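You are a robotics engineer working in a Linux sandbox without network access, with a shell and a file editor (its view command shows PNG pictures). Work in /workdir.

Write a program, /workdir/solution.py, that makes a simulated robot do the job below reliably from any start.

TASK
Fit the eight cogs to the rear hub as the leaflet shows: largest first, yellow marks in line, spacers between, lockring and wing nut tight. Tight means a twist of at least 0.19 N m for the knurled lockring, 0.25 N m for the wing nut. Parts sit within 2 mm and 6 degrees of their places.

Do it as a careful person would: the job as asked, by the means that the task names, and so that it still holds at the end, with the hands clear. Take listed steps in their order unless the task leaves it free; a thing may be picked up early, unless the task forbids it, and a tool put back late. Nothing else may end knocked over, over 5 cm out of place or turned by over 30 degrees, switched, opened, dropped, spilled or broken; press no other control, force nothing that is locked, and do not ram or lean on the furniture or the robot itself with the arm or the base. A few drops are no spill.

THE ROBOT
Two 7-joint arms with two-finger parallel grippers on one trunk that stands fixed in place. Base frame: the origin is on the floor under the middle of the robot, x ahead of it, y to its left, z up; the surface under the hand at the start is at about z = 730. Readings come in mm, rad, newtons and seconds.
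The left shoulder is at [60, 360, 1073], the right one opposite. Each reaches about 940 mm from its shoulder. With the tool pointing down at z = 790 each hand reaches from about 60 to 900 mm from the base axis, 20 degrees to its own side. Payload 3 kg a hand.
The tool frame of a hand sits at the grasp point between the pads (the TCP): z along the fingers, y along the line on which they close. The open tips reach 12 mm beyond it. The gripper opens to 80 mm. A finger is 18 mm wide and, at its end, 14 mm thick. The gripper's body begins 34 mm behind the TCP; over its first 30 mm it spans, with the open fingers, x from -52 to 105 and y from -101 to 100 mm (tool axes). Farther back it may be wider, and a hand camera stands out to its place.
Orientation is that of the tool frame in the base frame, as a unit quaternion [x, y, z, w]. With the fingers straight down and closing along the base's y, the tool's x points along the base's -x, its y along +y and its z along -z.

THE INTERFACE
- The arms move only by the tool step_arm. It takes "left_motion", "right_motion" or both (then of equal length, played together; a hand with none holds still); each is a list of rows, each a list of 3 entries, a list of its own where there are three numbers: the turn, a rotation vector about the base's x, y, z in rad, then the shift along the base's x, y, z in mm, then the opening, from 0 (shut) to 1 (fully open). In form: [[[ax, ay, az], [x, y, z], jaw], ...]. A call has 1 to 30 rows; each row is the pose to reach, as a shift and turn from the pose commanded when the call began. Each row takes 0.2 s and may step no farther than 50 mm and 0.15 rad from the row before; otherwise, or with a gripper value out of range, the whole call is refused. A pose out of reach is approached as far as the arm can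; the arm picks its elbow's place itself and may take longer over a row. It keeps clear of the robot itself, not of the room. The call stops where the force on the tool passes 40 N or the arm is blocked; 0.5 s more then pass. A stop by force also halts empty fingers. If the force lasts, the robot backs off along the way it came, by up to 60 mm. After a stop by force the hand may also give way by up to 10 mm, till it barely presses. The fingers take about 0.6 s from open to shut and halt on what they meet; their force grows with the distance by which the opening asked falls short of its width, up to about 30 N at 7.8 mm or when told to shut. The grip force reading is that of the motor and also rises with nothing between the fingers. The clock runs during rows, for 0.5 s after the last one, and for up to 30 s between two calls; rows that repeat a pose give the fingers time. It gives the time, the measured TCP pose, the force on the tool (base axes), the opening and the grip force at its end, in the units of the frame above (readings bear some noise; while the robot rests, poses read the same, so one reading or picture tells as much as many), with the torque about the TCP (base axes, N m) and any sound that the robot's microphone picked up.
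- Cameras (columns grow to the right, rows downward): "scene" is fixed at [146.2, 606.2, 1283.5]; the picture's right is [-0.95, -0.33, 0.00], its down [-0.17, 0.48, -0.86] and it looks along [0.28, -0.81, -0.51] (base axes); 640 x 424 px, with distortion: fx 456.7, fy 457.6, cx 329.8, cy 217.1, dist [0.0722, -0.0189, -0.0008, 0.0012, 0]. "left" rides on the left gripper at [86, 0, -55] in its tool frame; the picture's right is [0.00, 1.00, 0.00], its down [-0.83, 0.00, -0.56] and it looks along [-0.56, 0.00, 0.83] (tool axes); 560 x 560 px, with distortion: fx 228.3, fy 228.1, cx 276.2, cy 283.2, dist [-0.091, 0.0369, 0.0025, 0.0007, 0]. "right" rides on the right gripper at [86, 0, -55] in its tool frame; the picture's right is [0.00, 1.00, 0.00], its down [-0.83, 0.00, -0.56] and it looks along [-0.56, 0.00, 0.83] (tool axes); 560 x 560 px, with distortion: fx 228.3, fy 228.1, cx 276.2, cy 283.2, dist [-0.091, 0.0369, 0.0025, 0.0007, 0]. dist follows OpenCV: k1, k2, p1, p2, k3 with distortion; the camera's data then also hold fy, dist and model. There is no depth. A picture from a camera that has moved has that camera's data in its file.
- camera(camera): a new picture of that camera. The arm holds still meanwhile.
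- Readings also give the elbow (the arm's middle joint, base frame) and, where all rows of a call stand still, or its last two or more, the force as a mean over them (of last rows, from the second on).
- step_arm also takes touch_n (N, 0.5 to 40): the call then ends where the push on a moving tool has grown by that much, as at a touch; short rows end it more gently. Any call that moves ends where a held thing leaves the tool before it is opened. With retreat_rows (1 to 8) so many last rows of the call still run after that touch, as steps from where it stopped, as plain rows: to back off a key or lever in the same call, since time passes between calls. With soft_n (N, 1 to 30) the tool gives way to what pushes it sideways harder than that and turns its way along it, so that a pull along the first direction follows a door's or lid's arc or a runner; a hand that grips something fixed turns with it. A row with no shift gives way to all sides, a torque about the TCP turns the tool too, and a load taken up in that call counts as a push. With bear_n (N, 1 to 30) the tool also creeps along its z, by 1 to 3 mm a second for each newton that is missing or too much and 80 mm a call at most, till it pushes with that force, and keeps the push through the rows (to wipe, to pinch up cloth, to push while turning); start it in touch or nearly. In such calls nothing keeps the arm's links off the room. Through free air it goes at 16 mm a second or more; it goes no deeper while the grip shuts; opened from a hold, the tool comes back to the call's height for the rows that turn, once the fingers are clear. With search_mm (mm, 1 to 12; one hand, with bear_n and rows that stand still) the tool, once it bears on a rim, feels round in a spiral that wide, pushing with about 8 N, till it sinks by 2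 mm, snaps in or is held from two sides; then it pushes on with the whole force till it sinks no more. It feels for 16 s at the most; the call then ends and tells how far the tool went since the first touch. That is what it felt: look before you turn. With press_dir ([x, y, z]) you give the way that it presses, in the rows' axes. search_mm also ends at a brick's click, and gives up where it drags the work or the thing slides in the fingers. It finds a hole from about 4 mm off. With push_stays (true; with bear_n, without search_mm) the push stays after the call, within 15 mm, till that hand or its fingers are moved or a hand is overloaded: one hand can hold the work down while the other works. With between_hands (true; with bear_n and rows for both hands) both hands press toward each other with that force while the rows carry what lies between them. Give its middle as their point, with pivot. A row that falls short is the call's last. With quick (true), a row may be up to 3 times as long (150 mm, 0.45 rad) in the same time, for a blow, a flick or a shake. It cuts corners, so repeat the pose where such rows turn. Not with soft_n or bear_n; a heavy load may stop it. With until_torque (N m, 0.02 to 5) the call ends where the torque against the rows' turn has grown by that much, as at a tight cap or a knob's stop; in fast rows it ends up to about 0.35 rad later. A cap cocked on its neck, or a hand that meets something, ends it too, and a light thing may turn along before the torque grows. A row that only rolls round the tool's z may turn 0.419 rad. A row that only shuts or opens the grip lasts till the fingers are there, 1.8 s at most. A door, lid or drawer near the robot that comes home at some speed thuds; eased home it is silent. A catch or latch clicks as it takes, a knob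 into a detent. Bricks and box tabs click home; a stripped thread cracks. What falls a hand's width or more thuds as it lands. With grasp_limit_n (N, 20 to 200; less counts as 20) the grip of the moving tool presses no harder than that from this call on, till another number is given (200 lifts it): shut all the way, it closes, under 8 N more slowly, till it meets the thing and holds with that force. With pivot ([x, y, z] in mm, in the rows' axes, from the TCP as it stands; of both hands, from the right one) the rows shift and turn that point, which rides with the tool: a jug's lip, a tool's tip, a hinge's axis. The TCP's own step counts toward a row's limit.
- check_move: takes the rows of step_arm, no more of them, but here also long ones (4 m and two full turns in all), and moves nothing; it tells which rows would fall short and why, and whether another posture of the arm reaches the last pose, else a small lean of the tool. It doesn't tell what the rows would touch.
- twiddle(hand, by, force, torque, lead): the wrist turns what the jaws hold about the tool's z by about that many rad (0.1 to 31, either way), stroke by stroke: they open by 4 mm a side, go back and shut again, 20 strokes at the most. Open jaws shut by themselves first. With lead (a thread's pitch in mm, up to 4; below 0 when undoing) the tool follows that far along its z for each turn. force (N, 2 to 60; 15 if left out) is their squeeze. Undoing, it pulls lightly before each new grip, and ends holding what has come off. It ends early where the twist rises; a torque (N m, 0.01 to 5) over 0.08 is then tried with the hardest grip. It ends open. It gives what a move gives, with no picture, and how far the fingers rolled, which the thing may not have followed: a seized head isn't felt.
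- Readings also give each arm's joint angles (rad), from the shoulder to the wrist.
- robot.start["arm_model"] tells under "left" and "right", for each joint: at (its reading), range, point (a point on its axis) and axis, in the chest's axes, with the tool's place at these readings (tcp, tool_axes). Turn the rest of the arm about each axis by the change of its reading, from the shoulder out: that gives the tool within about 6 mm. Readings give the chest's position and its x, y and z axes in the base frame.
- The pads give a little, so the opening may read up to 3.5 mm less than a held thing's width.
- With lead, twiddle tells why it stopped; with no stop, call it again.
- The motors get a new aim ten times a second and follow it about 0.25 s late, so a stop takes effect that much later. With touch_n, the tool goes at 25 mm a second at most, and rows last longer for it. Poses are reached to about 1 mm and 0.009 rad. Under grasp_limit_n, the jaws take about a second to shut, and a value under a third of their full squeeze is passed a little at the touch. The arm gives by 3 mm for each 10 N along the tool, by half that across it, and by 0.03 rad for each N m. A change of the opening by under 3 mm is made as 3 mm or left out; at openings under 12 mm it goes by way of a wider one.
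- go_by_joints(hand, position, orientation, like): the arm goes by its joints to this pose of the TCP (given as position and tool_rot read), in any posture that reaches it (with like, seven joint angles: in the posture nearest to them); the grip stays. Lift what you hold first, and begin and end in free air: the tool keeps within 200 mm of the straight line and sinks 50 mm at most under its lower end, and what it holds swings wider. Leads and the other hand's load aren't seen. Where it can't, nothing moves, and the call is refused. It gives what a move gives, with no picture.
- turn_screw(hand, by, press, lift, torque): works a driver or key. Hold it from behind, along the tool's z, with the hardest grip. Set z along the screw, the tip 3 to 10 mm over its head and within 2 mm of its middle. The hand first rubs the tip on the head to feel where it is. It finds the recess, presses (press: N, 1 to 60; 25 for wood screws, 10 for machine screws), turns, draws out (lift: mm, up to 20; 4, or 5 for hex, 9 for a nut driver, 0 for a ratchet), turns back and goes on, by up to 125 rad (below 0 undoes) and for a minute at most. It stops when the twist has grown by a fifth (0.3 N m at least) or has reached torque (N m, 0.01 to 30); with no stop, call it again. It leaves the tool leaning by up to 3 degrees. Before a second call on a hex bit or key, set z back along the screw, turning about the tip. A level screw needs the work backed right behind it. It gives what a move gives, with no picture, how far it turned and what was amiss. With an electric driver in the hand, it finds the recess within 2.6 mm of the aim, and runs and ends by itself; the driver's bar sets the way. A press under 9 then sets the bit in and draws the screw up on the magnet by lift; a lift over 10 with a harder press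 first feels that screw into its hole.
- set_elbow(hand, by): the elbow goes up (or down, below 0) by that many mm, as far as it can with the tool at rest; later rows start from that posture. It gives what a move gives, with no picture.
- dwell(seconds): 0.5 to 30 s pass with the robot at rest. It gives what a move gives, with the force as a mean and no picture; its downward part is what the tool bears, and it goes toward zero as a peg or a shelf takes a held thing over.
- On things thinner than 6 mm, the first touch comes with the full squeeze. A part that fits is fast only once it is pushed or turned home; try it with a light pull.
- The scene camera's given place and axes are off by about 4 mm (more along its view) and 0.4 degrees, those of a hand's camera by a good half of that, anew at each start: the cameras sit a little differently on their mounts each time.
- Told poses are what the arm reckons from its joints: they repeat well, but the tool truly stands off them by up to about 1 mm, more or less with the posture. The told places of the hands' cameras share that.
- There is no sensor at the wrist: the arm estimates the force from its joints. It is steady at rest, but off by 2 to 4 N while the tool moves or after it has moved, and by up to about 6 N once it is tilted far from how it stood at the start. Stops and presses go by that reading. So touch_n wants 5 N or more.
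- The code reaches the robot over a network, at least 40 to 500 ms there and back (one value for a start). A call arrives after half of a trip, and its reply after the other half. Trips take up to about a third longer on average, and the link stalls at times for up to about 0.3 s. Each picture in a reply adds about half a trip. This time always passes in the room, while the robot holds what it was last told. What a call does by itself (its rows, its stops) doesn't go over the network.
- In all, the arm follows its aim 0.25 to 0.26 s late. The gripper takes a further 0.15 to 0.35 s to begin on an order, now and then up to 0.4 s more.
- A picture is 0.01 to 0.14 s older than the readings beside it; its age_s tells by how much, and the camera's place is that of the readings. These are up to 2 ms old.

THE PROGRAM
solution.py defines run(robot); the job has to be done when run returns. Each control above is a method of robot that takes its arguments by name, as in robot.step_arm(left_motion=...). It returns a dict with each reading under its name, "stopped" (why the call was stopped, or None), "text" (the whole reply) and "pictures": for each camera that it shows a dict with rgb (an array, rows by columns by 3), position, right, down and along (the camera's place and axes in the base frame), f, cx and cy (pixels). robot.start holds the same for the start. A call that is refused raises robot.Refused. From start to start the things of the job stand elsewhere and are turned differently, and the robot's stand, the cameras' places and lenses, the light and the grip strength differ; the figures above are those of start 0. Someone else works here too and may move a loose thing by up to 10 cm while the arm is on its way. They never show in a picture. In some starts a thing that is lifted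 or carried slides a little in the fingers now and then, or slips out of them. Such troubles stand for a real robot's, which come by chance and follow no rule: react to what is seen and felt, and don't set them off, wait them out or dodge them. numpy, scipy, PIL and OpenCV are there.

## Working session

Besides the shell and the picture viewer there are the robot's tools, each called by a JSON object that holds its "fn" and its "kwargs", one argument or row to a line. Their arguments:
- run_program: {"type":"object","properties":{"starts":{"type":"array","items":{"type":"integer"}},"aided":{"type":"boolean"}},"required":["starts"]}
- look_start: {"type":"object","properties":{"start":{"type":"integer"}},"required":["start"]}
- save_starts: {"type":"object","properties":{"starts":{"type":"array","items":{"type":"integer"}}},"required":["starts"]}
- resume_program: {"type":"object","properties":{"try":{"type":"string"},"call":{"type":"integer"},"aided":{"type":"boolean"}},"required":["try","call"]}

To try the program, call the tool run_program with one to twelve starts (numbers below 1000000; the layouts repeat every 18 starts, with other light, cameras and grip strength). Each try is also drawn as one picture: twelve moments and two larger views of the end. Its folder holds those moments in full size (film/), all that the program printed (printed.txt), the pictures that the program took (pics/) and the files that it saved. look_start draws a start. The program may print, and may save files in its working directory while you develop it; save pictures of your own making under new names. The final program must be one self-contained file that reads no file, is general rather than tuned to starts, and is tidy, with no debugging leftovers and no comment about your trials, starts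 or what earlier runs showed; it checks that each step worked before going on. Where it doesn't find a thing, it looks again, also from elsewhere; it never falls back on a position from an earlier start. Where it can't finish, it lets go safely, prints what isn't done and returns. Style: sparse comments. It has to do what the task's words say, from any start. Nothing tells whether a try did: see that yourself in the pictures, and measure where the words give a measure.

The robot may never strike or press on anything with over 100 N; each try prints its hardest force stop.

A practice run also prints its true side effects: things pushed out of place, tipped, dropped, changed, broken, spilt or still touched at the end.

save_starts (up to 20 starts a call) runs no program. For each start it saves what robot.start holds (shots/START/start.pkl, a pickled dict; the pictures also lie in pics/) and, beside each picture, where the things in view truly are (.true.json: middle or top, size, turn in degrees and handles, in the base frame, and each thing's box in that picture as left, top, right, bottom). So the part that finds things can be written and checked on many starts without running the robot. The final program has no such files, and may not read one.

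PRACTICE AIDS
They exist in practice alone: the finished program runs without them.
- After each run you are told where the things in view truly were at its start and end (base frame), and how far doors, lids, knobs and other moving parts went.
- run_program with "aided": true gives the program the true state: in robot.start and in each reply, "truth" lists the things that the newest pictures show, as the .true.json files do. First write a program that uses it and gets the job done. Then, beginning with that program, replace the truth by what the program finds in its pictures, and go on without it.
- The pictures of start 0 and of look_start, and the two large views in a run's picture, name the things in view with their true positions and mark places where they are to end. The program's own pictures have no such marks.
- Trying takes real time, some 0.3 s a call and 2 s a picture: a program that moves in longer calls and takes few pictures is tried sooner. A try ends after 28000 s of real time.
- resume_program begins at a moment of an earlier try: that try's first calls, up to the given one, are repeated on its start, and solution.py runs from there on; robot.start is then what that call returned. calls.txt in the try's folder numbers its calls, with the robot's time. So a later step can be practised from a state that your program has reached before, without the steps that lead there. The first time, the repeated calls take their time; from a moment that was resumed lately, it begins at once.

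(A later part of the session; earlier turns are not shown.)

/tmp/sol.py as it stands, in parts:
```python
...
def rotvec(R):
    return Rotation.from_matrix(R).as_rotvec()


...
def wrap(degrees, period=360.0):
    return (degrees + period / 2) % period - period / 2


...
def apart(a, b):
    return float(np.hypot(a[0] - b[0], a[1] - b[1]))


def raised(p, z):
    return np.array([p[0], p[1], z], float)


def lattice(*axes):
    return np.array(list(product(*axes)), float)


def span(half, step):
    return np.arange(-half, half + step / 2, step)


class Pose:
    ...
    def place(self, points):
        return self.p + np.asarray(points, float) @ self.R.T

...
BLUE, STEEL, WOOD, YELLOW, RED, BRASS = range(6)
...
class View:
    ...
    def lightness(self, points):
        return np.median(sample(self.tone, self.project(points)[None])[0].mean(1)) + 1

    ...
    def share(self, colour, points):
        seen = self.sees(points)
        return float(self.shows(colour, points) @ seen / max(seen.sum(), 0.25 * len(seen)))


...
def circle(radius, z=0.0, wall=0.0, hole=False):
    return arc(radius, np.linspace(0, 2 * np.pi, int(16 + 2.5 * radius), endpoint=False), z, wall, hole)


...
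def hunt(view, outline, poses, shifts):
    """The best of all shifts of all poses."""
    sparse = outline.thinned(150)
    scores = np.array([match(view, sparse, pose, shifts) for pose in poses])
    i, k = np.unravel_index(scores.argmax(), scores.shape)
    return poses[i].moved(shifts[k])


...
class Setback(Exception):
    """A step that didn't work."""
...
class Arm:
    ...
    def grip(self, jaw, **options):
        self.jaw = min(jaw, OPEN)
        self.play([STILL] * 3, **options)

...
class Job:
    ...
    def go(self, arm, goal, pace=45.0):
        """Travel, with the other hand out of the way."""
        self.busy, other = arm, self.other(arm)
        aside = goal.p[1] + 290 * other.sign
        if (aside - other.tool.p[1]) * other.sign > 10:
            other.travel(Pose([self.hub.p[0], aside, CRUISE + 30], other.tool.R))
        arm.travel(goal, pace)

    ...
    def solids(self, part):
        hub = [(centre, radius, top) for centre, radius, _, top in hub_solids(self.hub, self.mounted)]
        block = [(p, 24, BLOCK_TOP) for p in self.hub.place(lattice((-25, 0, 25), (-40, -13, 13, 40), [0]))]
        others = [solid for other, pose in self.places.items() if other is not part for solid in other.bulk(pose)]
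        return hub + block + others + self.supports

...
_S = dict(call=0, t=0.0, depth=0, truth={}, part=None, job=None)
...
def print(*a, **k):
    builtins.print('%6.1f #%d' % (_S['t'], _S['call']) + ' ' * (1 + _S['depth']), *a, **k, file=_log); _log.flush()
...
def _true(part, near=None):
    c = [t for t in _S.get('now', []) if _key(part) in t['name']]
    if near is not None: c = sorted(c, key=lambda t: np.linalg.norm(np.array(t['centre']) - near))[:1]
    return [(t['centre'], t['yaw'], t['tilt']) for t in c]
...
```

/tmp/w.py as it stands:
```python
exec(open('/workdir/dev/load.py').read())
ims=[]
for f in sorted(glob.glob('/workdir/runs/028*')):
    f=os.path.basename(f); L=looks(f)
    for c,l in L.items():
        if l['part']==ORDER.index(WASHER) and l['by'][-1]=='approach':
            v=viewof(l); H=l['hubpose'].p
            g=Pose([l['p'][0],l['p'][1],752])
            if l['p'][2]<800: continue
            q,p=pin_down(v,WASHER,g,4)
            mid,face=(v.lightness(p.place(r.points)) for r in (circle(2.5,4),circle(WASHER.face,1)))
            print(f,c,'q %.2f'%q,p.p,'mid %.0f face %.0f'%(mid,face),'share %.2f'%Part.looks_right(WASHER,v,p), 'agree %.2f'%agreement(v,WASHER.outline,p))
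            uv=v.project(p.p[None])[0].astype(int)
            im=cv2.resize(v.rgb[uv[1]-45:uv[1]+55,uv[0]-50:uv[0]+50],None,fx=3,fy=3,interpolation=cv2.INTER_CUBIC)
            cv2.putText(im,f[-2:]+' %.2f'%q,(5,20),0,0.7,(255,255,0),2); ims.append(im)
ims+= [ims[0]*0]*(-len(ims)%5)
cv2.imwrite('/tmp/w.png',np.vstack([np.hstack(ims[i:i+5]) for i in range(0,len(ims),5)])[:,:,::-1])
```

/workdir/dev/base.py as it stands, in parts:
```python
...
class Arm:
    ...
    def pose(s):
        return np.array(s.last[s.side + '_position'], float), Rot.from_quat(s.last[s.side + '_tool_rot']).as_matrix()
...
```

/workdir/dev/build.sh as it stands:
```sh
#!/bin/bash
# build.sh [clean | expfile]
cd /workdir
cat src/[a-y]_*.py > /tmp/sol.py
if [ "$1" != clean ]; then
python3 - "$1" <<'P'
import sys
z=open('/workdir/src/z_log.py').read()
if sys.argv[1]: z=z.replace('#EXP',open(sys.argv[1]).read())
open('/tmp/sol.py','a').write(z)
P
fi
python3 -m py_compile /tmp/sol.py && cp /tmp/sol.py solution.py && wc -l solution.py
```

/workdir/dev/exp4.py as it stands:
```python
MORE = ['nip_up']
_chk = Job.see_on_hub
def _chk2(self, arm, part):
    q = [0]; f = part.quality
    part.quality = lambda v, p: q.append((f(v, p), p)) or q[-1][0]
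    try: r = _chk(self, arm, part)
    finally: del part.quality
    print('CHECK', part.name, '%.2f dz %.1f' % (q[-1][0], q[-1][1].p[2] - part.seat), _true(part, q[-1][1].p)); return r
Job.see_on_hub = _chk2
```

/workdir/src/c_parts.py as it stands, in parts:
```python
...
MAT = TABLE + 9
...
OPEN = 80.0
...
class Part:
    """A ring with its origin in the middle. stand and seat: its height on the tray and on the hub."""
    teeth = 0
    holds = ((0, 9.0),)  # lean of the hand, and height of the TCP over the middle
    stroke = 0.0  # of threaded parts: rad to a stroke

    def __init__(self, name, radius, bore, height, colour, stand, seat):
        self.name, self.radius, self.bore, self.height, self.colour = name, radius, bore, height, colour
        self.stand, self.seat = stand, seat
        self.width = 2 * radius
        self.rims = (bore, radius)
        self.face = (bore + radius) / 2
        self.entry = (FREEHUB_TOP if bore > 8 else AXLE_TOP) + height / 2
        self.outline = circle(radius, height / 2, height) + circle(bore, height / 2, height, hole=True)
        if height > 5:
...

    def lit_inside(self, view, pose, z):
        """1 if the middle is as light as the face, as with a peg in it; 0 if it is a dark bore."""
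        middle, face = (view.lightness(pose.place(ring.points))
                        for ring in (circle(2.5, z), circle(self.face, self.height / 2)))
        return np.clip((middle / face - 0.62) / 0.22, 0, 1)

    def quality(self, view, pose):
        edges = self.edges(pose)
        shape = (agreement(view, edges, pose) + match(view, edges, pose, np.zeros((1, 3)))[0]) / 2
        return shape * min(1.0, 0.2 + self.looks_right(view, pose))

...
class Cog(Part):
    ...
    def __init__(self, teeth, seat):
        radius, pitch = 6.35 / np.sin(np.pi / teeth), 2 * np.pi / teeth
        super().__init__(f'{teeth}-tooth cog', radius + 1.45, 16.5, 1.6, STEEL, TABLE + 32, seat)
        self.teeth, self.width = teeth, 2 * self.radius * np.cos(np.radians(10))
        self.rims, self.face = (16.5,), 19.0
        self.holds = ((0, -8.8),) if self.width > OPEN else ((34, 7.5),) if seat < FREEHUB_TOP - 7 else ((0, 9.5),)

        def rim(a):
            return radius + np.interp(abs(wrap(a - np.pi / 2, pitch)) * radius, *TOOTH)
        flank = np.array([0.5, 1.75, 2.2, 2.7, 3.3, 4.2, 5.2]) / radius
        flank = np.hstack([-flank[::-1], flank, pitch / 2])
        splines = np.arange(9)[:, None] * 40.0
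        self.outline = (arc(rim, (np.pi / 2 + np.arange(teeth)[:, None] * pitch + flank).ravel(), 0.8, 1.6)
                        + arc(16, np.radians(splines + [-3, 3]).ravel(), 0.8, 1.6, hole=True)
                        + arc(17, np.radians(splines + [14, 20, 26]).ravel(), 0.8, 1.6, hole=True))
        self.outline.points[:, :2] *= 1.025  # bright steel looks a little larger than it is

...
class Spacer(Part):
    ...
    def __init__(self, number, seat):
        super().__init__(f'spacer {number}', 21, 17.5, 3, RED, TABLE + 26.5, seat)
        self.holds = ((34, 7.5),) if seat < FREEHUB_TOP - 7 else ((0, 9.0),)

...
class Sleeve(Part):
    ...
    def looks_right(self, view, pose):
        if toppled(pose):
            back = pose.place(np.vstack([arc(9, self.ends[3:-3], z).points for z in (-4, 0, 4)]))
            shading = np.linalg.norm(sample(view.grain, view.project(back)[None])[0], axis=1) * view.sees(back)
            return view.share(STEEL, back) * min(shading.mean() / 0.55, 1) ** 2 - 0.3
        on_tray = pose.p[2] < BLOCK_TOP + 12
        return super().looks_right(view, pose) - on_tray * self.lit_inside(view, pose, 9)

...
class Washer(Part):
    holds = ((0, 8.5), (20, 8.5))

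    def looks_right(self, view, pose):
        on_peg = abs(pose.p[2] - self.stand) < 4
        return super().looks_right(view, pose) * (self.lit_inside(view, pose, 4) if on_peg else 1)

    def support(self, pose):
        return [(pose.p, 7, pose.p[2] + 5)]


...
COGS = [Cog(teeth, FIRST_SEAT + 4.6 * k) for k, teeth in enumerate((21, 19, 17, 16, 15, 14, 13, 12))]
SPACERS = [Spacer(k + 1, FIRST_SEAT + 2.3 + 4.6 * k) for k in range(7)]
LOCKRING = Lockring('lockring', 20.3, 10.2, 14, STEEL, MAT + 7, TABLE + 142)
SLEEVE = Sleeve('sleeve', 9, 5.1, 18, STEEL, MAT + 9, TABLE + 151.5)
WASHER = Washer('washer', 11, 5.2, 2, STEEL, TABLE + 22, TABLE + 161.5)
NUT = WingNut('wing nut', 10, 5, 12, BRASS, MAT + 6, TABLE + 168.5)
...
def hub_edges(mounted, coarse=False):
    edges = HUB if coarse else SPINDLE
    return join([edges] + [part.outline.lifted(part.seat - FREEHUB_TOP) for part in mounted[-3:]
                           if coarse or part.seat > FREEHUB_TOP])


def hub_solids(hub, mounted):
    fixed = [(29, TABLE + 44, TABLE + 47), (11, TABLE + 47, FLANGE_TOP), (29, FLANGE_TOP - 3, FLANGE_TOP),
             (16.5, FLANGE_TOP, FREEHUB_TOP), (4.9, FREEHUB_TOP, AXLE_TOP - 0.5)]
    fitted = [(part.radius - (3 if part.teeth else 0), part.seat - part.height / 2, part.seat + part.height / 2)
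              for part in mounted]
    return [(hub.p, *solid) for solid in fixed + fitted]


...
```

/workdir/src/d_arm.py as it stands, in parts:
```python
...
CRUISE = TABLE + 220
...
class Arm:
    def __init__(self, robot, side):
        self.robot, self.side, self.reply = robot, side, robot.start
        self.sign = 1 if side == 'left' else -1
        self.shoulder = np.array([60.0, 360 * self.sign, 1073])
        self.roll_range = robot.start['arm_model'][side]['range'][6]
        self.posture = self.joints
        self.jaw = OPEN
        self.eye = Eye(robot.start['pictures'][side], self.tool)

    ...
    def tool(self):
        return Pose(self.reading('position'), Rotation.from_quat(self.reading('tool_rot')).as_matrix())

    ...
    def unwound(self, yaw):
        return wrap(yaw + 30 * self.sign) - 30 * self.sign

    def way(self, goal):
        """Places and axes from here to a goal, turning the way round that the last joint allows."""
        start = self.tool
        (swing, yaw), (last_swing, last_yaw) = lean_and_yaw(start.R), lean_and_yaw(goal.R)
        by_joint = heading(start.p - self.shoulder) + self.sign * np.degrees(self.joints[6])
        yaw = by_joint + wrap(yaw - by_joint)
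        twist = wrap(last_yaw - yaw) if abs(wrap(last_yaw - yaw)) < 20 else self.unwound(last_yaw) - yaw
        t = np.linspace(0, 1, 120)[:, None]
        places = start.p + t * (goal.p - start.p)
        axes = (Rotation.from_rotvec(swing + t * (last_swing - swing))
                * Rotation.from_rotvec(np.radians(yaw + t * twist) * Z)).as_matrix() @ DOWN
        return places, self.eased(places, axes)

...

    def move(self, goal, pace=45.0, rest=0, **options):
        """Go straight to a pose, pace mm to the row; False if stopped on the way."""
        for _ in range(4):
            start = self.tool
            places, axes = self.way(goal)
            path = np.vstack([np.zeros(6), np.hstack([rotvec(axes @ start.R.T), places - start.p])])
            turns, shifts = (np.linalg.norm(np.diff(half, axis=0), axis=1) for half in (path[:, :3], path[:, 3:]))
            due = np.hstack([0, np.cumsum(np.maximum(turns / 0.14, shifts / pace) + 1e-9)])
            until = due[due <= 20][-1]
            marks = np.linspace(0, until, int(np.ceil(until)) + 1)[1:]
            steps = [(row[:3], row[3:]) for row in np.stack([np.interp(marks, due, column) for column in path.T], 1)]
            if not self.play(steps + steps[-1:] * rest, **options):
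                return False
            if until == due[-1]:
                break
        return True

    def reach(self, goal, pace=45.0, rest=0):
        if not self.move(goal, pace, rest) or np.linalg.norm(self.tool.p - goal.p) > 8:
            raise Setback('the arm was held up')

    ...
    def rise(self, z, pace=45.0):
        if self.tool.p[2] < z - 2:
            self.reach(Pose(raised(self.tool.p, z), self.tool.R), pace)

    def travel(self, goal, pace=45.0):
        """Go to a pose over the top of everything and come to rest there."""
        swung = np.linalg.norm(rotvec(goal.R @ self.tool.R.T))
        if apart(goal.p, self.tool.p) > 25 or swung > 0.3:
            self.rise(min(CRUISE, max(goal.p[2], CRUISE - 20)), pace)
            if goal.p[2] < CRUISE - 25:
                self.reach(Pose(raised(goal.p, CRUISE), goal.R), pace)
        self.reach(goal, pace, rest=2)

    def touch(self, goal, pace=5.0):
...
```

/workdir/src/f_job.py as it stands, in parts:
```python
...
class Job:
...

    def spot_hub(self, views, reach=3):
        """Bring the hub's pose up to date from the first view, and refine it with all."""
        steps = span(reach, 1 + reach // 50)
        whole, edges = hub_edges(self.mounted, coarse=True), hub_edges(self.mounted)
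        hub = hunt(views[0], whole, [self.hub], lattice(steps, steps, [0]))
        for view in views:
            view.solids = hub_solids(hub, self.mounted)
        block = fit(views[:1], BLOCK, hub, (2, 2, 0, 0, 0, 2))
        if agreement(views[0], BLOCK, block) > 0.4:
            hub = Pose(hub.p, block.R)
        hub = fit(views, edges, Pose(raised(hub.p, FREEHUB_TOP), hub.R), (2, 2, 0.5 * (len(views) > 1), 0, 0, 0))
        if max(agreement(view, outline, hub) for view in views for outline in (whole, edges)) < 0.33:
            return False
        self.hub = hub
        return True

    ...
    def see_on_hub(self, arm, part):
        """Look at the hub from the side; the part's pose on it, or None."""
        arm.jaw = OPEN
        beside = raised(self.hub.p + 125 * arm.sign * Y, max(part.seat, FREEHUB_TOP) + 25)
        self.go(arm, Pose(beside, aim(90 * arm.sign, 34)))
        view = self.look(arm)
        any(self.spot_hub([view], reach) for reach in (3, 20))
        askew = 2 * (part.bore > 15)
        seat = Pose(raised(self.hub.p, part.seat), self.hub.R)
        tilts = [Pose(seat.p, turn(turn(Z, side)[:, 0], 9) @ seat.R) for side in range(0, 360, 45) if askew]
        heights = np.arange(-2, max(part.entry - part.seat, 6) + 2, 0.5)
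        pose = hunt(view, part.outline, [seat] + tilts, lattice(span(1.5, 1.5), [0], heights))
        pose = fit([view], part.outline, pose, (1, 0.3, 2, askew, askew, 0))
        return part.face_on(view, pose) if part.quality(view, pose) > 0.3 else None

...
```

```bash
cd /workdir; dev/lg 028_start58 160 215 190; dev/lg 026_start9 374 400 170; dev/lg 024_start0 60 80 170
```

```text
 276.6 #160 . r 4 480.4 -190.5 895.1 y-89.8 t34.1 w 79.9 g 0.0 F [-0.9, -1.2, -1.5] Tz 0.16 q7 0.9 
 276.6 #161 < spot_hub True P(480.0 -64.7 870.5 y-179.8 l0.0) agree 0.53
 276.6 #161 CHECK spacer 2 0.63 dz 1.8 [([480.0, -65.0, 842.0], -91.0, 0)]
 276.6 #161 < see_on_hub P(480.1 -64.6 843.7 y-179.8 l8.5)
 276.6 #161 < is_on True
 276.6 #161 ========= 17-tooth cog real 645
 277.9 #162 . l 2 559.4 149.8 950.2 y90.3 t33.9 w 79.9 g 0.0 F [-3.6, -1.7, 0.7] Tz 0.28 q7 1.2 
 279.6 #163 . l 6 559.0 151.2 813.8 y90.4 t34.0 w 79.9 g 0.0 F [0.5, 1.0, -0.7] Tz 0.0 q7 0.9 
 279.6 #164 pin 17-tooth cog 0.89 P(559.8 149.0 762.0 y-150.0 l0.0) true [([560.0, 150.0, 762.0], -60.0, 0)]
 279.6 #164 < approach Grip(left 559.8 150.4 769.5 y90.0 t34.0 ((34, 7.5), 0))
 282.2 #165 . l 9 560.3 150.8 769.3 y89.9 t34.0 w 79.9 g 0.1 F [-0.6, -1.3, 1.0] Tz 0.01 q7 0.8 {touch_n: 8} 
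 284.0 #166 . l 3 560.2 150.8 769.3 y89.9 t34.0 w 70.7 g 18.5 F [-0.5, -1.4, 0.9] Tz 0.01 q7 0.8 {grasp_limit_n: 20} 
 285.1 #167 . l 3 560.2 150.8 769.3 y89.8 t34.1 w 70.3 g 32.3 F [-0.5, -1.3, 1.0] Tz 0.01 q7 0.8 {grasp_limit_n: 200} 
 286.5 #168 . l 4 560.5 150.7 785.1 y89.8 t34.1 w 70.3 g 31.9 F [-2.6, -0.3, 0.4] Tz 0.08 q7 0.8 
 287.5 #169 . r 2 480.9 -190.5 949.9 y-90.2 t33.5 w 79.9 g 0.0 F [-0.2, -2.1, -2.3] Tz 0.08 q7 1.1 
 289.0 #170 . r 5 479.4 -292.4 980.7 y-89.9 t34.2 w 79.9 g 0.2 F [-0.6, -1.6, -1.6] Tz 0.05 q7 1.0 
 290.3 #171 . l 4 560.0 150.9 899.8 y90.3 t33.9 w 0.0 g 25.7 F [-0.4, 0.5, -1.1] Tz -0.02 q7 1.1 [STOP 4 (left hand): the held thing left the tool]
 290.3 #171 ! line_up it slipped out of the fingers
 290.3 #171 ! thread_on it slipped out of the fingers
 290.3 #171 ! mount it slipped out of the fingers
 290.3 #171 17-tooth cog: it slipped out of the fingers
 291.9 #172 . l 3 560.1 150.9 900.0 y90.4 t33.9 w 11.8 g 0.0 F [0.2, 0.2, -0.8] Tz -0.12 q7 1.1 
 293.2 #173 . l 4 559.5 150.3 950.1 y90.3 t33.9 w 11.8 g 0.1 F [-1.7, 1.1, -1.9] Tz -0.03 q7 1.2 
 294.4 #174 . r 3 479.4 -292.5 980.8 y-89.9 t34.2 w 79.9 g 0.2 F [-0.7, -1.3, -1.1] Tz 0.0 q7 1.0 
 295.2 #175 . r 1 479.4 -292.5 980.8 y-89.9 t34.2 w 79.9 g 0.1 F [-0.8, -1.3, -1.2] Tz 0.0 q7 1.0 
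 295.2 #175 > search [17-tooth cog]
 298.1 #176 . l 12 561.9 219.7 949.9 y0.0 t34.1 w 11.8 g 0.1 F [-3.5, 1.1, 2.5] Tz 0.03 q7 0.2 
 299.5 #177 . l 4 560.3 218.4 869.9 y0.1 t34.0 w 11.8 g 0.1 F [-3.7, -0.3, -1.1] Tz -0.15 q7 0.2 
 299.5 #178 > take_stock [v] [[368,668],[69,369]] [17-tooth cog]
 299.5 #178 < take_stock None 17g:0.83(560 149 762)
 299.5 #178 < search None
 302.0 #179 . l 2 560.8 218.7 929.9 y0.1 t33.7 w 79.9 g 0.0 F [-4.1, -1.1, 1.5] Tz -0.1 q7 0.2 
 304.9 #180 . l 12 558.7 150.4 950.2 y93.3 t34.1 w 79.9 g 0.1 F [1.7, 0.9, 0.9] Tz -0.11 q7 1.2 
 306.7 #181 . l 6 560.5 149.7 813.9 y92.2 t34.0 w 79.9 g 0.0 F [-1.0, -1.1, -0.8] Tz 0.12 q7 0.9 
 306.7 #182 pin 17-tooth cog 0.90 P(560.3 148.9 762.0 y-147.4 l0.0) true [([560.0, 150.0, 762.0], -57.0, 0)]
 306.7 #182 < approach Grip(left 560.2 150.3 769.5 y92.6 t34.0 ((34, 7.5), 0))
 309.3 #183 . l 9 560.1 150.7 769.9 y92.9 t34.1 w 79.9 g 0.0 F [-1.1, 1.2, 1.3] Tz 0.11 q7 0.8 {touch_n: 8} 
 311.0 #184 . l 3 560.0 150.8 769.6 y92.9 t34.1 w 70.7 g 19.7 F [-1.0, 0.7, 0.9] Tz 0.09 q7 0.8 {grasp_limit_n: 20} 
 312.2 #185 . l 3 560.0 150.8 769.6 y92.9 t34.0 w 70.3 g 32.0 F [-0.9, 0.7, 0.9] Tz 0.09 q7 0.8 {grasp_limit_n: 200} 
 313.6 #186 . l 4 560.3 150.6 785.4 y92.9 t34.1 w 70.3 g 32.6 F [-1.0, -1.2, -2.3] Tz -0.02 q7 0.8 
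 314.9 #187 . l 4 559.1 150.9 932.7 y92.7 t34.0 w 70.3 g 31.8 F [-0.1, -0.2, -0.1] Tz -0.05 q7 1.2 
 316.9 #188 . l 7 516.7 -2.9 933.5 y60.3 t34.1 w 70.3 g 32.8 F [-1.9, 1.4, -0.8] Tz 0.2 q7 1.1 
 316.9 #189 < in_hand P(515.9 -4.4 926.0 y-179.7 l0.4) q 0.69 true [([516.0, -4.0, 926.0], -90.0, 0)]
 316.9 #189 < spot_hub True P(479.6 -65.6 870.5 y-180.0 l0.0) agree 0.52
 319.1 #190 . l 7 479.9 -64.2 932.1 y60.0 t34.1 w 70.3 g 32.1 F [-2.0, 1.5, -1.8] Tz 0.11 q7 1.2 
 319.1 #191 < in_hand P(479.0 -65.8 924.6 y-180.0 l0.2) q 0.56 true [([480.0, -65.0, 925.0], -90.0, 0)]
 319.1 #191 < spot_hub True P(479.2 -65.4 870.5 y-179.7 l0.0) agree 0.51
 322.1 #192 . l 11 480.4 -63.9 881.7 y60.5 t33.8 w 70.3 g 32.3 F [-0.3, 1.8, 0.6] Tz 0.03 q7 1.1 {touch_n: 8} 
 323.1 #193 . l 2 480.4 -63.8 881.7 y60.5 t33.6 w 70.3 g 32.0 F [-0.3, 1.9, 0.4] Tz 0.03 q7 1.1 
 330.4 #194 . l 3 480.2 -63.8 855.5 y59.8 t33.8 w 70.3 g 32.1 F [-1.2, -0.1, 1.8] Tz 0.07 q7 1.1 FEEL [-0.4, 0.1, 0.2], STOP 3 (left hand): it sank and bears again, or is held from two sides
 330.4 #194 < deep_enough True P(479.3 -65.3 848.0 y179.8 l0.3)
 331.2 #195 . l 1 480.1 -63.7 856.2 y59.8 t33.8 w 70.3 g 32.3 F [-2.4, 0.2, -0.7] Tz 0.12 q7 1.1 
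 332.6 #196 . l 3 480.1 -63.7 856.3 y59.8 t33.8 w 79.9 g 0.2 F [-2.9, 0.5, -0.3] Tz 0.11 q7 1.1 
 333.6 #197 . l 2 479.5 -63.8 935.1 y59.9 t33.7 w 79.9 g 0.0 F [-2.2, 0.5, -1.3] Tz 0.01 q7 1.2 
 333.6 #197 > is_on 17-tooth cog
 333.6 #197 > see_on_hub left 17-tooth cog
 335.7 #198 . l 4 479.8 58.9 949.9 y90.1 t33.9 w 79.9 g 0.0 F [-2.1, -1.2, -1.7] Tz 0.04 q7 1.3 
 337.8 #199 . l 4 479.8 60.8 895.9 y90.1 t34.0 w 79.9 g 0.1 F [-0.9, -0.7, -1.2] Tz 0.08 q7 1.1 
 337.8 #200 < spot_hub True P(479.8 -65.7 870.5 y-180.0 l0.0) agree 0.54
 337.8 #200 CHECK 17-tooth cog 0.63 dz 0.6 [([480.0, -65.0, 844.0], -90.0, 0)]
 337.8 #200 < see_on_hub P(479.4 -65.8 844.8 y-180.0 l0.4)
 337.8 #200 < is_on True
 337.8 #200 ========= spacer 3 real 788
 339.6 #201 . r 2 473.5 -230.4 949.4 y-89.7 t34.1 w 57.0 g 0.0 F [-0.8, -2.5, -0.5] Tz 0.05 q7 1.0 
 341.3 #202 . r 6 474.4 -231.4 808.6 y-89.6 t33.9 w 57.0 g 0.0 F [-0.7, -2.4, -2.0] Tz 0.0 q7 0.6 
 341.3 #203 pin spacer 3 0.81 P(475.5 -231.9 756.5 y-88.4 l0.0) true [([475.0, -232.0, 756.0], -90.0, 0)]
 341.3 #203 < approach Grip(right 475.5 -233.4 764.0 y-88.4 t34.0 ((34, 7.5), 0))
 343.9 #204 . r 9 475.0 -233.0 764.0 y-88.5 t34.2 w 57.0 g 0.2 F [-0.9, -2.0, -1.1] Tz 0.21 q7 0.5 {touch_n: 8} 
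 345.8 #205 . r 3 475.1 -233.1 764.1 y-88.5 t34.2 w 41.1 g 19.2 F [-0.8, -1.8, -1.2] Tz 0.21 q7 0.5 {grasp_limit_n: 20} 
 347.0 #206 . r 3 475.1 -233.1 764.1 y-88.5 t34.2 w 41.1 g 32.7 F [-0.9, -1.9, -1.2] Tz 0.22 q7 0.5 {grasp_limit_n: 200} 
 348.4 #207 . r 4 475.2 -233.1 780.4 y-88.5 t34.2 w 41.1 g 32.3 F [-0.9, -2.6, -2.2] Tz -0.02 q7 0.5 
 349.3 #208 . l 2 479.1 60.3 949.6 y90.2 t34.0 w 79.9 g 0.1 F [-0.9, 0.3, -1.5] Tz 0.06 q7 1.3 
 350.9 #209 . l 5 479.9 152.9 979.7 y90.0 t34.1 w 79.9 g 0.1 F [-0.6, -1.6, -1.4] Tz -0.03 q7 1.2 
 352.3 #210 . r 4 475.3 -232.9 933.7 y-88.5 t34.2 w 41.1 g 32.8 F [-0.1, -3.5, -1.7] Tz -0.09 q7 1.0 
 353.9 #211 . r 5 479.3 -137.5 933.2 y-90.0 t33.6 w 41.1 g 32.3 F [-0.6, -2.5, -2.5] Tz -0.02 q7 1.1 
 353.9 #212 < in_hand P(479.3 -135.9 925.7 y-89.9 l0.4) q 0.87 true [([479.0, -136.0, 926.0], -91.0, 1)]
 353.9 #212 < spot_hub True P(480.0 -64.9 870.5 y-179.9 l0.0) agree 0.58
 356.0 #213 . r 7 480.4 -66.1 933.1 y-89.9 t34.3 w 41.1 g 32.5 F [-0.8, -1.5, -1.6] Tz -0.03 q7 1.2 
 356.0 #214 < in_hand P(480.4 -64.6 925.6 y-89.9 l0.3) q 0.80 true [([480.0, -65.0, 926.0], -91.0, 1)]
 356.0 #214 < spot_hub True P(480.1 -64.9 870.6 y-179.9 l0.0) agree 0.59
 359.1 #215 . r 11 480.9 -66.6 883.0 y-89.9 t33.8 w 41.1 g 32.3 F [-0.3, -2.0, -2.4] Tz 0.14 q7 1.1 {touch_n: 8} 
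 735.3 #374 . l 12 561.0 57.6 950.0 y65.5 t34.0 w 80.0 g 0.0 F [-0.5, 3.5, -1.3] Tz 0.19 q7 1.1 
 736.8 #375 . r 3 479.1 -283.7 979.8 y-89.5 t34.1 w 80.0 g 0.0 F [2.6, -1.6, -1.1] Tz 0.32 q7 1.0 
 738.8 #376 . l 6 560.5 56.4 814.5 y65.2 t33.9 w 69.9 g 0.0 F [-1.1, 2.8, -0.9] Tz 0.33 q7 0.9 
 738.8 #377 pin 13-tooth cog 0.62 P(560.5 54.6 762.0 y145.5 l0.0) true [([560.0, 55.0, 762.0], -125.0, 0)]
 738.8 #377 < approach Grip(left 561.1 55.9 769.5 y65.5 t34.0 ((34, 7.5), 0))
 742.2 #378 . l 10 561.0 55.8 769.3 y65.6 t34.0 w 69.9 g 0.1 F [-1.5, 4.3, 1.5] Tz 0.49 q7 0.9 {touch_n: 8} 
 744.2 #379 . l 3 560.9 55.8 769.3 y65.6 t34.0 w 54.7 g 18.5 F [-1.4, 4.1, 1.5] Tz 0.45 q7 0.9 {grasp_limit_n: 20} 
 745.6 #380 . l 3 560.9 55.9 769.3 y65.6 t34.0 w 54.6 g 23.2 F [-1.6, 4.3, 1.5] Tz 0.47 q7 0.9 {grasp_limit_n: 200} 
 747.2 #381 . l 4 560.4 55.9 784.8 y65.6 t34.0 w 54.6 g 22.7 F [-0.8, 3.6, -0.6] Tz 0.18 q7 0.9 
 748.7 #382 . l 4 560.4 55.8 910.9 y65.4 t33.8 w 22.4 g 0.0 F [-2.9, 2.6, -1.6] Tz 0.38 q7 1.1 [STOP 4 (left hand): the held thing left the tool]
 748.7 #382 ! line_up it slipped out of the fingers
 748.7 #382 ! thread_on it slipped out of the fingers
 748.7 #382 ! mount it slipped out of the fingers
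 748.7 #382 13-tooth cog: it slipped out of the fingers
 750.7 #383 . l 3 560.4 55.7 911.1 y65.4 t33.8 w 34.1 g 0.1 F [-3.1, 2.3, -1.4] Tz 0.36 q7 1.1 
 752.1 #384 . l 3 560.7 55.8 949.5 y65.4 t33.9 w 34.1 g 0.1 F [-3.0, 3.7, -0.7] Tz 0.3 q7 1.1 
 753.5 #385 . r 3 479.1 -283.7 979.8 y-89.5 t34.1 w 80.0 g 0.1 F [1.3, -2.7, -0.6] Tz 0.27 q7 1.0 
 753.5 #385 > search [13-tooth cog]
 756.8 #386 . r 12 398.9 -353.4 949.9 y0.2 t34.1 w 80.0 g 0.2 F [0.8, -4.8, -1.8] Tz -0.21 q7 0.0 
 758.4 #387 . r 4 398.7 -352.2 870.1 y-0.4 t34.0 w 80.0 g 0.1 F [0.2, -4.0, -1.4] Tz -0.11 q7 0.0 
 758.4 #388 > take_stock [v] [[205,505],[-500,-200]] [13-tooth cog]
 758.4 #388 < take_stock None 
 760.2 #389 . r 2 399.1 -352.3 930.2 y-0.4 t33.8 w 80.0 g 0.1 F [0.0, -3.4, -3.3] Tz -0.16 q7 0.0 
 761.9 #390 . r 4 563.1 -353.5 949.7 y0.0 t34.0 w 80.0 g 0.0 F [-0.4, -4.2, -1.4] Tz -0.18 q7 0.0 
 763.5 #391 . r 4 562.7 -352.6 869.9 y0.0 t34.0 w 80.0 g 0.0 F [0.3, -3.3, -2.4] Tz -0.1 q7 0.0 
 763.5 #392 > take_stock [v] [[369,669],[-500,-200]] [13-tooth cog]
 763.5 #392 < take_stock None 
 766.0 #393 . l 5 479.7 127.8 980.2 y65.4 t33.8 w 34.1 g 0.1 F [-1.8, 2.3, -0.2] Tz 0.37 q7 1.0 
 767.2 #394 . r 2 562.5 -353.0 929.7 y0.1 t33.8 w 80.0 g 0.1 F [1.2, -4.8, -1.8] Tz -0.23 q7 0.0 
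 769.6 #395 . r 8 399.1 -161.8 930.0 y0.1 t34.0 w 80.0 g 0.0 F [0.5, -4.8, -1.6] Tz -0.15 q7 0.3 
 769.6 #396 > take_stock [v] [[206,506],[-310,-10]] [13-tooth cog]
 769.6 #396 < take_stock None 
 772.4 #397 . r 6 563.6 -162.1 930.1 y-0.4 t34.2 w 80.0 g 0.1 F [1.0, -4.2, -0.6] Tz -0.2 q7 0.3 
 772.4 #398 > take_stock [v] [[371,671],[-310,-10]] [13-tooth cog]
 772.4 #398 < take_stock None 
 774.7 #399 . r 1 563.3 -162.3 950.6 y-0.4 t34.1 w 80.0 g 0.1 F [0.6, -4.1, -1.0] Tz -0.19 q7 0.3 
 776.5 #400 . r 5 479.6 -260.6 979.7 y-0.4 t34.2 w 80.0 g 0.1 F [-0.6, -3.4, -1.5] Tz -0.11 q7 0.2 
 104.4 #60 . r 1 480.5 -289.7 930.2 y-90.0 t33.7 w 35.4 g 0.1 F [0.6, 0.7, 1.3] Tz -0.22 q7 0.9 
 106.4 #61 . r 6 323.1 -435.4 949.4 y-48.2 t20.2 w 35.4 g 0.1 F [0.5, 0.0, 1.3] Tz 0.07 q7 0.4 
 108.3 #62 . r 6 322.9 -435.2 797.2 y-48.2 t20.0 w 35.4 g 0.0 F [0.3, 0.8, 1.4] Tz -0.05 q7 0.2 
 108.3 #63 pin wing nut 0.75 P(322.4 -435.2 745.0 y-56.9 l0.0) true []
 108.3 #63 < approach Grip(right 322.9 -435.9 756.0 y-56.9 t20.0 ((20, 11.0), 0))
 111.1 #64 . r 9 322.7 -435.7 756.2 y-57.2 t19.9 w 35.4 g 0.1 F [-0.7, 0.7, 0.8] Tz 0.22 q7 0.1 {touch_n: 8} 
 113.5 #65 . r 3 322.7 -435.7 756.2 y-57.1 t19.9 w 19.2 g 17.7 F [-0.7, 0.7, 0.8] Tz 0.23 q7 0.1 {grasp_limit_n: 20} 
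 114.8 #66 . r 3 322.7 -435.7 756.2 y-57.1 t19.9 w 19.2 g 30.4 F [-0.7, 0.6, 0.8] Tz 0.23 q7 0.1 {grasp_limit_n: 200} 
 116.2 #67 . r 4 322.6 -435.8 772.0 y-57.2 t19.8 w 8.6 g 0.1 F [2.1, 1.6, -0.7] Tz -0.16 q7 0.2 [STOP 4 (right hand): the held thing left the tool]
 116.2 #67 ! take it slipped out of the fingers
 116.2 #67 ! mount it slipped out of the fingers
 116.2 #67 wing nut: it slipped out of the fingers
 117.5 #68 . l 3 480.6 125.0 979.7 y90.1 t34.0 w 79.7 g 0.0 F [1.2, 1.1, 3.7] Tz 0.27 q7 1.3 
 119.2 #69 . r 3 322.5 -435.7 771.9 y-57.2 t19.9 w 21.1 g 0.0 F [2.1, 1.7, -0.7] Tz -0.16 q7 0.2 
 122.4 #70 . r 12 322.5 -436.6 950.4 y-57.2 t19.8 w 21.1 g 0.0 F [0.2, 2.1, -0.3] Tz -0.13 q7 0.5 
 124.3 #71 . r 6 322.9 -434.7 796.7 y-56.9 t8.8 w 35.1 g 0.0 F [0.1, 0.8, 0.3] Tz -0.08 q7 0.7 
 124.3 #72 pin wing nut 0.75 P(323.5 -435.0 745.0 y-56.2 l0.0) true []
 124.3 #72 < approach Grip(right 323.5 -435.0 753.5 y-56.2 t3.4 ((0, 8.5), 0))
 127.1 #73 . r 9 323.5 -435.0 754.0 y-56.4 t3.3 w 35.1 g 0.0 F [0.5, 2.0, 0.9] Tz -0.2 q7 0.7 {touch_n: 8} 
 129.2 #74 . r 3 323.4 -435.2 754.0 y-56.5 t3.3 w 19.4 g 17.2 F [0.6, 2.3, 0.7] Tz -0.11 q7 0.7 {grasp_limit_n: 20} 
 130.6 #75 . r 3 323.4 -435.2 754.0 y-56.5 t3.3 w 19.2 g 29.8 F [0.7, 2.3, 0.6] Tz -0.11 q7 0.7 {grasp_limit_n: 200} 
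 132.1 #76 . r 4 323.0 -434.7 770.0 y-56.4 t5.5 w 19.2 g 30.3 F [1.5, 0.2, -0.9] Tz -0.25 q7 0.7 
 133.7 #77 . r 4 323.3 -434.7 937.7 y-56.1 t9.0 w 19.2 g 30.2 F [0.8, 2.1, 1.4] Tz 0.09 q7 0.7 
 136.4 #78 . r 10 550.6 -162.4 940.3 y-0.1 t3.5 w 19.2 g 29.8 F [0.7, 3.4, -0.2] Tz -0.13 q7 0.4 
 136.4 #79 < in_hand P(550.2 -162.5 931.8 y-0.1 l0.2) q 0.74 true []
 136.4 #79 < spot_hub True P(480.0 -165.0 870.5 y-179.8 l0.0) agree 0.49
 138.9 #80 . r 7 480.5 -165.5 938.2 y-0.1 t3.5 w 19.2 g 29.8 F [-0.4, 2.2, 0.4] Tz 0.08 q7 0.4 
```

```bash
cd /workdir; python3 - <<'E'
import re
def sub(f,a,b,n=1):
    s=open(f).read(); assert s.count(a)==n,(f,a,s.count(a)); open(f,'w').write(s.replace(a,b))
c='src/c_parts.py'
sub(c,'''    def lit_inside(self, view, pose, z):
        """1 if the middle is as light as the face, as with a peg in it; 0 if it is a dark bore."""
        middle, face = (view.lightness(pose.place(ring.points))
                        for ring in (circle(2.5, z), circle(self.face, self.height / 2)))
        return np.clip((middle / face - 0.62) / 0.22, 0, 1)
''','''    def lit_inside(self, view, pose):
        """1 if the middle is as light as the face, as with a peg in it; 0 if it is a dark bore."""
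        middle, face = (view.lightness(pose.place(circle(r, self.height / 2).points)) for r in (2.5, self.face))
        return np.clip((middle / face - 0.62) / 0.22, 0, 1)
''')
sub(c,"on_tray * self.lit_inside(view, pose, 9)","on_tray * self.lit_inside(view, pose)")
sub(c,'''    holds = ((0, 8.5), (20, 8.5))

    def looks_right(self, view, pose):
        on_peg = abs(pose.p[2] - self.stand) < 4
        return super().looks_right(view, pose) * (self.lit_inside(view, pose, 4) if on_peg else 1)
''','''    holds = ((0, 8.5), (20, 8.5))
    plain = 0.56  # the top of the sleeve looks much like it

    def looks_right(self, view, pose):
        steel = super().looks_right(view, pose)
        if abs(pose.p[2] - MAT) < 4:
            return steel - view.share(WOOD, pose.place(circle(2.5, 1).points))
        return steel * (self.lit_inside(view, pose) if abs(pose.p[2] - self.stand) < 4 else 1)
''')
sub(c,'''    stroke = 0.0  # of threaded parts: rad to a stroke
''','''    stroke = 0.0  # of threaded parts: rad to a stroke
    plain = 0.3  # the least quality with which it counts as seen on the hub
''')
d='src/d_arm.py'
sub(d,'''    def way(self, goal):
        """Places and axes from here to a goal, turning the way round that the last joint allows."""''','''    def way(self, goal, unwind):
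        """Places and axes from here to a goal, turning the way round that the last joint allows."""''')
sub(d,'''        twist = wrap(last_yaw - yaw) if abs(wrap(last_yaw - yaw)) < 20 else self.unwound(last_yaw) - yaw
''','''        twist = wrap(last_yaw - yaw)
        if unwind or abs(twist) > 20:
            twist = self.unwound(last_yaw) - yaw
''')
sub(d,"def move(self, goal, pace=45.0, rest=0, **options):","def move(self, goal, pace=45.0, rest=0, unwind=False, **options):")
sub(d,"places, axes = self.way(goal)","places, axes = self.way(goal, unwind)")
sub(d,'''    def reach(self, goal, pace=45.0, rest=0):
        if not self.move(goal, pace, rest) or''','''    def reach(self, goal, pace=45.0, rest=0, unwind=False):
        if not self.move(goal, pace, rest, unwind) or''')
sub(d,'''        swung = np.linalg.norm(rotvec(goal.R @ self.tool.R.T))
        if apart(goal.p, self.tool.p) > 25 or swung > 0.3:
            self.rise(min(CRUISE, max(goal.p[2], CRUISE - 20)), pace)
            if goal.p[2] < CRUISE - 25:
                self.reach(Pose(raised(goal.p, CRUISE), goal.R), pace)
        self.reach(goal, pace, rest=2)
''','''        far = apart(goal.p, self.tool.p) > 25 or np.linalg.norm(rotvec(goal.R @ self.tool.R.T)) > 0.3
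        low = goal.p[2] < CRUISE - 25
        if far:
            self.rise(np.clip(goal.p[2], CRUISE - 20, CRUISE), pace)
        if far and low:
            self.reach(Pose(raised(goal.p, CRUISE), goal.R), pace, unwind=True)
        self.reach(goal, pace, rest=2, unwind=far and not low)
''')
sub(d,"        self.posture = self.joints\n","")
f='src/f_job.py'
sub(f,'''    def spot_hub(self, views, reach=3):
        """Bring the hub's pose up to date from the first view, and refine it with all."""
        steps = span(reach, 1 + reach // 50)
        whole, edges = hub_edges(self.mounted, coarse=True), hub_edges(self.mounted)
        hub = hunt(views[0], whole, [self.hub], lattice(steps, steps, [0]))
        for view in views:
            view.solids = hub_solids(hub, self.mounted)
''','''    def spot_hub(self, views, reach=3, newest=()):
        """Bring the hub's pose up to date from the first view, and refine it with all."""
        steps, mounted = span(reach, 1 + reach // 50), [*self.mounted, *newest]
        whole, edges = hub_edges(mounted, coarse=True), hub_edges(mounted)
        hub = hunt(views[0], whole, [self.hub], lattice(steps, steps, [0]))
        for view in views:
            view.solids = hub_solids(hub, mounted)
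''')
sub(f,'''        any(self.spot_hub([view], reach) for reach in (3, 20))
''','''        if not (part.stroke and self.spot_hub([view], 12, [part])):
            any(self.spot_hub([view], reach) for reach in (3, 20))
        view.solids = hub_solids(self.hub, self.mounted)
''')
sub(f,"if part.quality(view, pose) > 0.3 else None","if part.quality(view, pose) > part.plain else None")
E
grep -n "posture" src/*.py; python3 /tmp/w.py; python3 dev/survey.py 028 | cut -c1-170
```

```text
028_start55 473 q 0.93 [ 340.88 -125.04  752.  ] mid 117 face 147 share 1.00 agree 0.91
028_start56 473 q 0.94 [ 339.62 -124.8   752.  ] mid 94 face 145 share 1.00 agree 0.94
028_start58 512 q 0.92 [ 340.96 -124.69  752.  ] mid 126 face 154 share 1.00 agree 0.88
028_start59 472 q 0.93 [ 340.92 -224.32  752.  ] mid 89 face 144 share 1.00 agree 0.91
028_start60 467 q 0.92 [ 440.61 -174.35  752.  ] mid 104 face 136 share 1.00 agree 0.91
028_start62 472 q 0.92 [ 341.23 -124.91  752.  ] mid 110 face 138 share 1.00 agree 0.89
028_start62 489 q 0.70 [ 340.16 -125.7   752.  ] mid 116 face 88 share 1.00 agree 0.76
028_start64 472 q 0.92 [ 340.84 -124.41  752.  ] mid 89 face 128 share 1.00 agree 0.88
028_start67 508 q 0.92 [ 341.15 -124.54  752.  ] mid 94 face 127 share 1.00 agree 0.90
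028_start69 469 q 0.87 [ 340.78 -124.75  752.  ] mid 113 face 133 share 1.00 agree 0.81
028_start69 486 q 0.66 [ 340.17 -124.71  752.  ] mid 113 face 78 share 1.00 agree 0.69
028_start70 474 q 0.95 [ 440.17 -125.44  752.  ] mid 109 face 155 share 1.00 agree 0.96
028_start70 16 cogs 0.70 lock 0.73[-134.  116.] slee 0.87[-39. 158.] wash 0.53[-140.  -60.] wing 0.75[-140. -270.] []
028_start69 15 cogs 0.70 lock 0.67[-153.   98.] slee 0.78[ -85. -321.] wash 0.57[-141.  -59.] wing 0.69[-140. -270.] []
028_start67 13 cogs 0.74 lock 0.65[-133.  118.] slee 0.80[ -96. -171.] wash 0.53[-140.  -59.] wing 0.76[-139. -269.] []
028_start64 10 cogs 0.64 lock 0.73[-138.   99.] slee 0.81[82. 33.] wash 0.62[-141.  -60.] wing 0.72[-145. -287.] []
028_start62 8 cogs 0.75 lock 0.71[-139.  100.] slee 0.86[ 12. 179.] wash 0.60[-140.  -60.] wing 0.75[-140. -269.] []
028_start61 7 cogs 0.70 lock 0.75[-138.  101.] slee 0.84[ 79. -25.] wash 0.60[-140.  -60.] wing 0.78[-141. -271.] []
028_start60 6 cogs 0.57 lock 0.66[-124.  119.] slee 0.73[116.  32.] wash 0.56[-141.  -59.] wing 0.72[-129. -259.] []
028_start59 5 cogs 0.66 lock 0.70[-121.  119.] slee 0.89[ 99. -78.] wash 0.58[-140.  -60.] wing 0.84[-140. -269.] []
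028_start58 4 cogs 0.69 lock 0.70[-141.  100.] wash 0.58[-141.  -60.] wing 0.72[-121. -284.] ['sleeve missing']
028_start57 3 cogs 0.71 lock 0.73[-132.  120.] slee 0.74[122. -12.] wash 0.61[-140.  -62.] wing 0.68[-140. -272.] []
028_start56 2 cogs 0.73 lock 0.81[-154.   97.] slee 0.90[-59. 265.] wash 0.56[-140.  -60.] wing 0.70[-154. -257.] []
028_start55 1 cogs 0.68 lock 0.71[-140.  100.] slee 0.72[-110.  164.] wash 0.52[-142.  -61.] wing 0.66[-142. -271.] []
```

```bash
cd /workdir; python3 - <<'E'
def sub(f,a,b,n=1):
    s=open(f).read(); assert s.count(a)==n,(f,a,s.count(a)); open(f,'w').write(s.replace(a,b))
c='src/c_parts.py'
sub(c,"holds = ((0, 8.5), (20, 8.5))","holds = ((0, 4.0), (20, 5.0))")
sub(c,"else ((0, 9.5),)\n\n        def rim","else ((0, 8.3),)\n\n        def rim")
sub(c,"FREEHUB_TOP - 7 else ((0, 9.0),)","FREEHUB_TOP - 7 else ((0, 7.8),)")
E
cp dev/exp4.py dev/exp6.py; cat >> dev/exp6.py <<'E'
def setup(n, robot):
    _S['limit'] = 300
    plan_ = {0: ([SLEEVE, WASHER], WASHER), 1: ([SLEEVE, WASHER], WASHER), 2: ([SLEEVE, WASHER], WASHER), 3: ([COGS[2]], COGS[2]), 4: ([COGS[5]], COGS[5]),
             5: ([COGS[7]], COGS[7]), 6: ([SPACERS[0]], SPACERS[0]), 7: ([LOCKRING], None), 8: ([SLEEVE, WASHER], SLEEVE), 9: ([NUT], NUT), 10: ([LOCKRING], LOCKRING), 11: ([COGS[1]], COGS[1])}
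    _S['only'], _S['drop'] = plan_[n]
    if n == 7: _S['only'] = [LOCKRING, SLEEVE, WASHER]; _S['limit'] = 420
_lu = Job.line_up
def _lu2(self, arm, part, held):
    if part is _S.get('drop'):
        _S['drop'] = None
        sol = self.solids(part); (a, b), (c, d) = self.mat
        spots = [p for p in lattice(np.arange(a + 50, b - 50, 10), np.arange(c + 50, d - 50, 10)) if apart(p, arm.tool.p) < 160]
        p = max(spots, key=lambda p: min(apart(p, s[0]) - s[1] for s in sol))
        self.go(arm, Pose(raised(p, 850), arm.tool.R)); arm.grip(OPEN); arm.grip(0)
        print('DROPPED at', p, _true(part)); raise Setback('dropped on purpose')
    return _lu(self, arm, part, held)
Job.line_up = _lu2
class _Only(list):
    def append(self, part):
        if part in _S['only']: list.append(self, part)
_i0 = Job.__init__
def _i1(self, robot): _i0(self, robot); self.mounted = _Only()
Job.__init__ = _i1
E
dev/build.sh dev/exp6.py
```

```text
1569 solution.py
```

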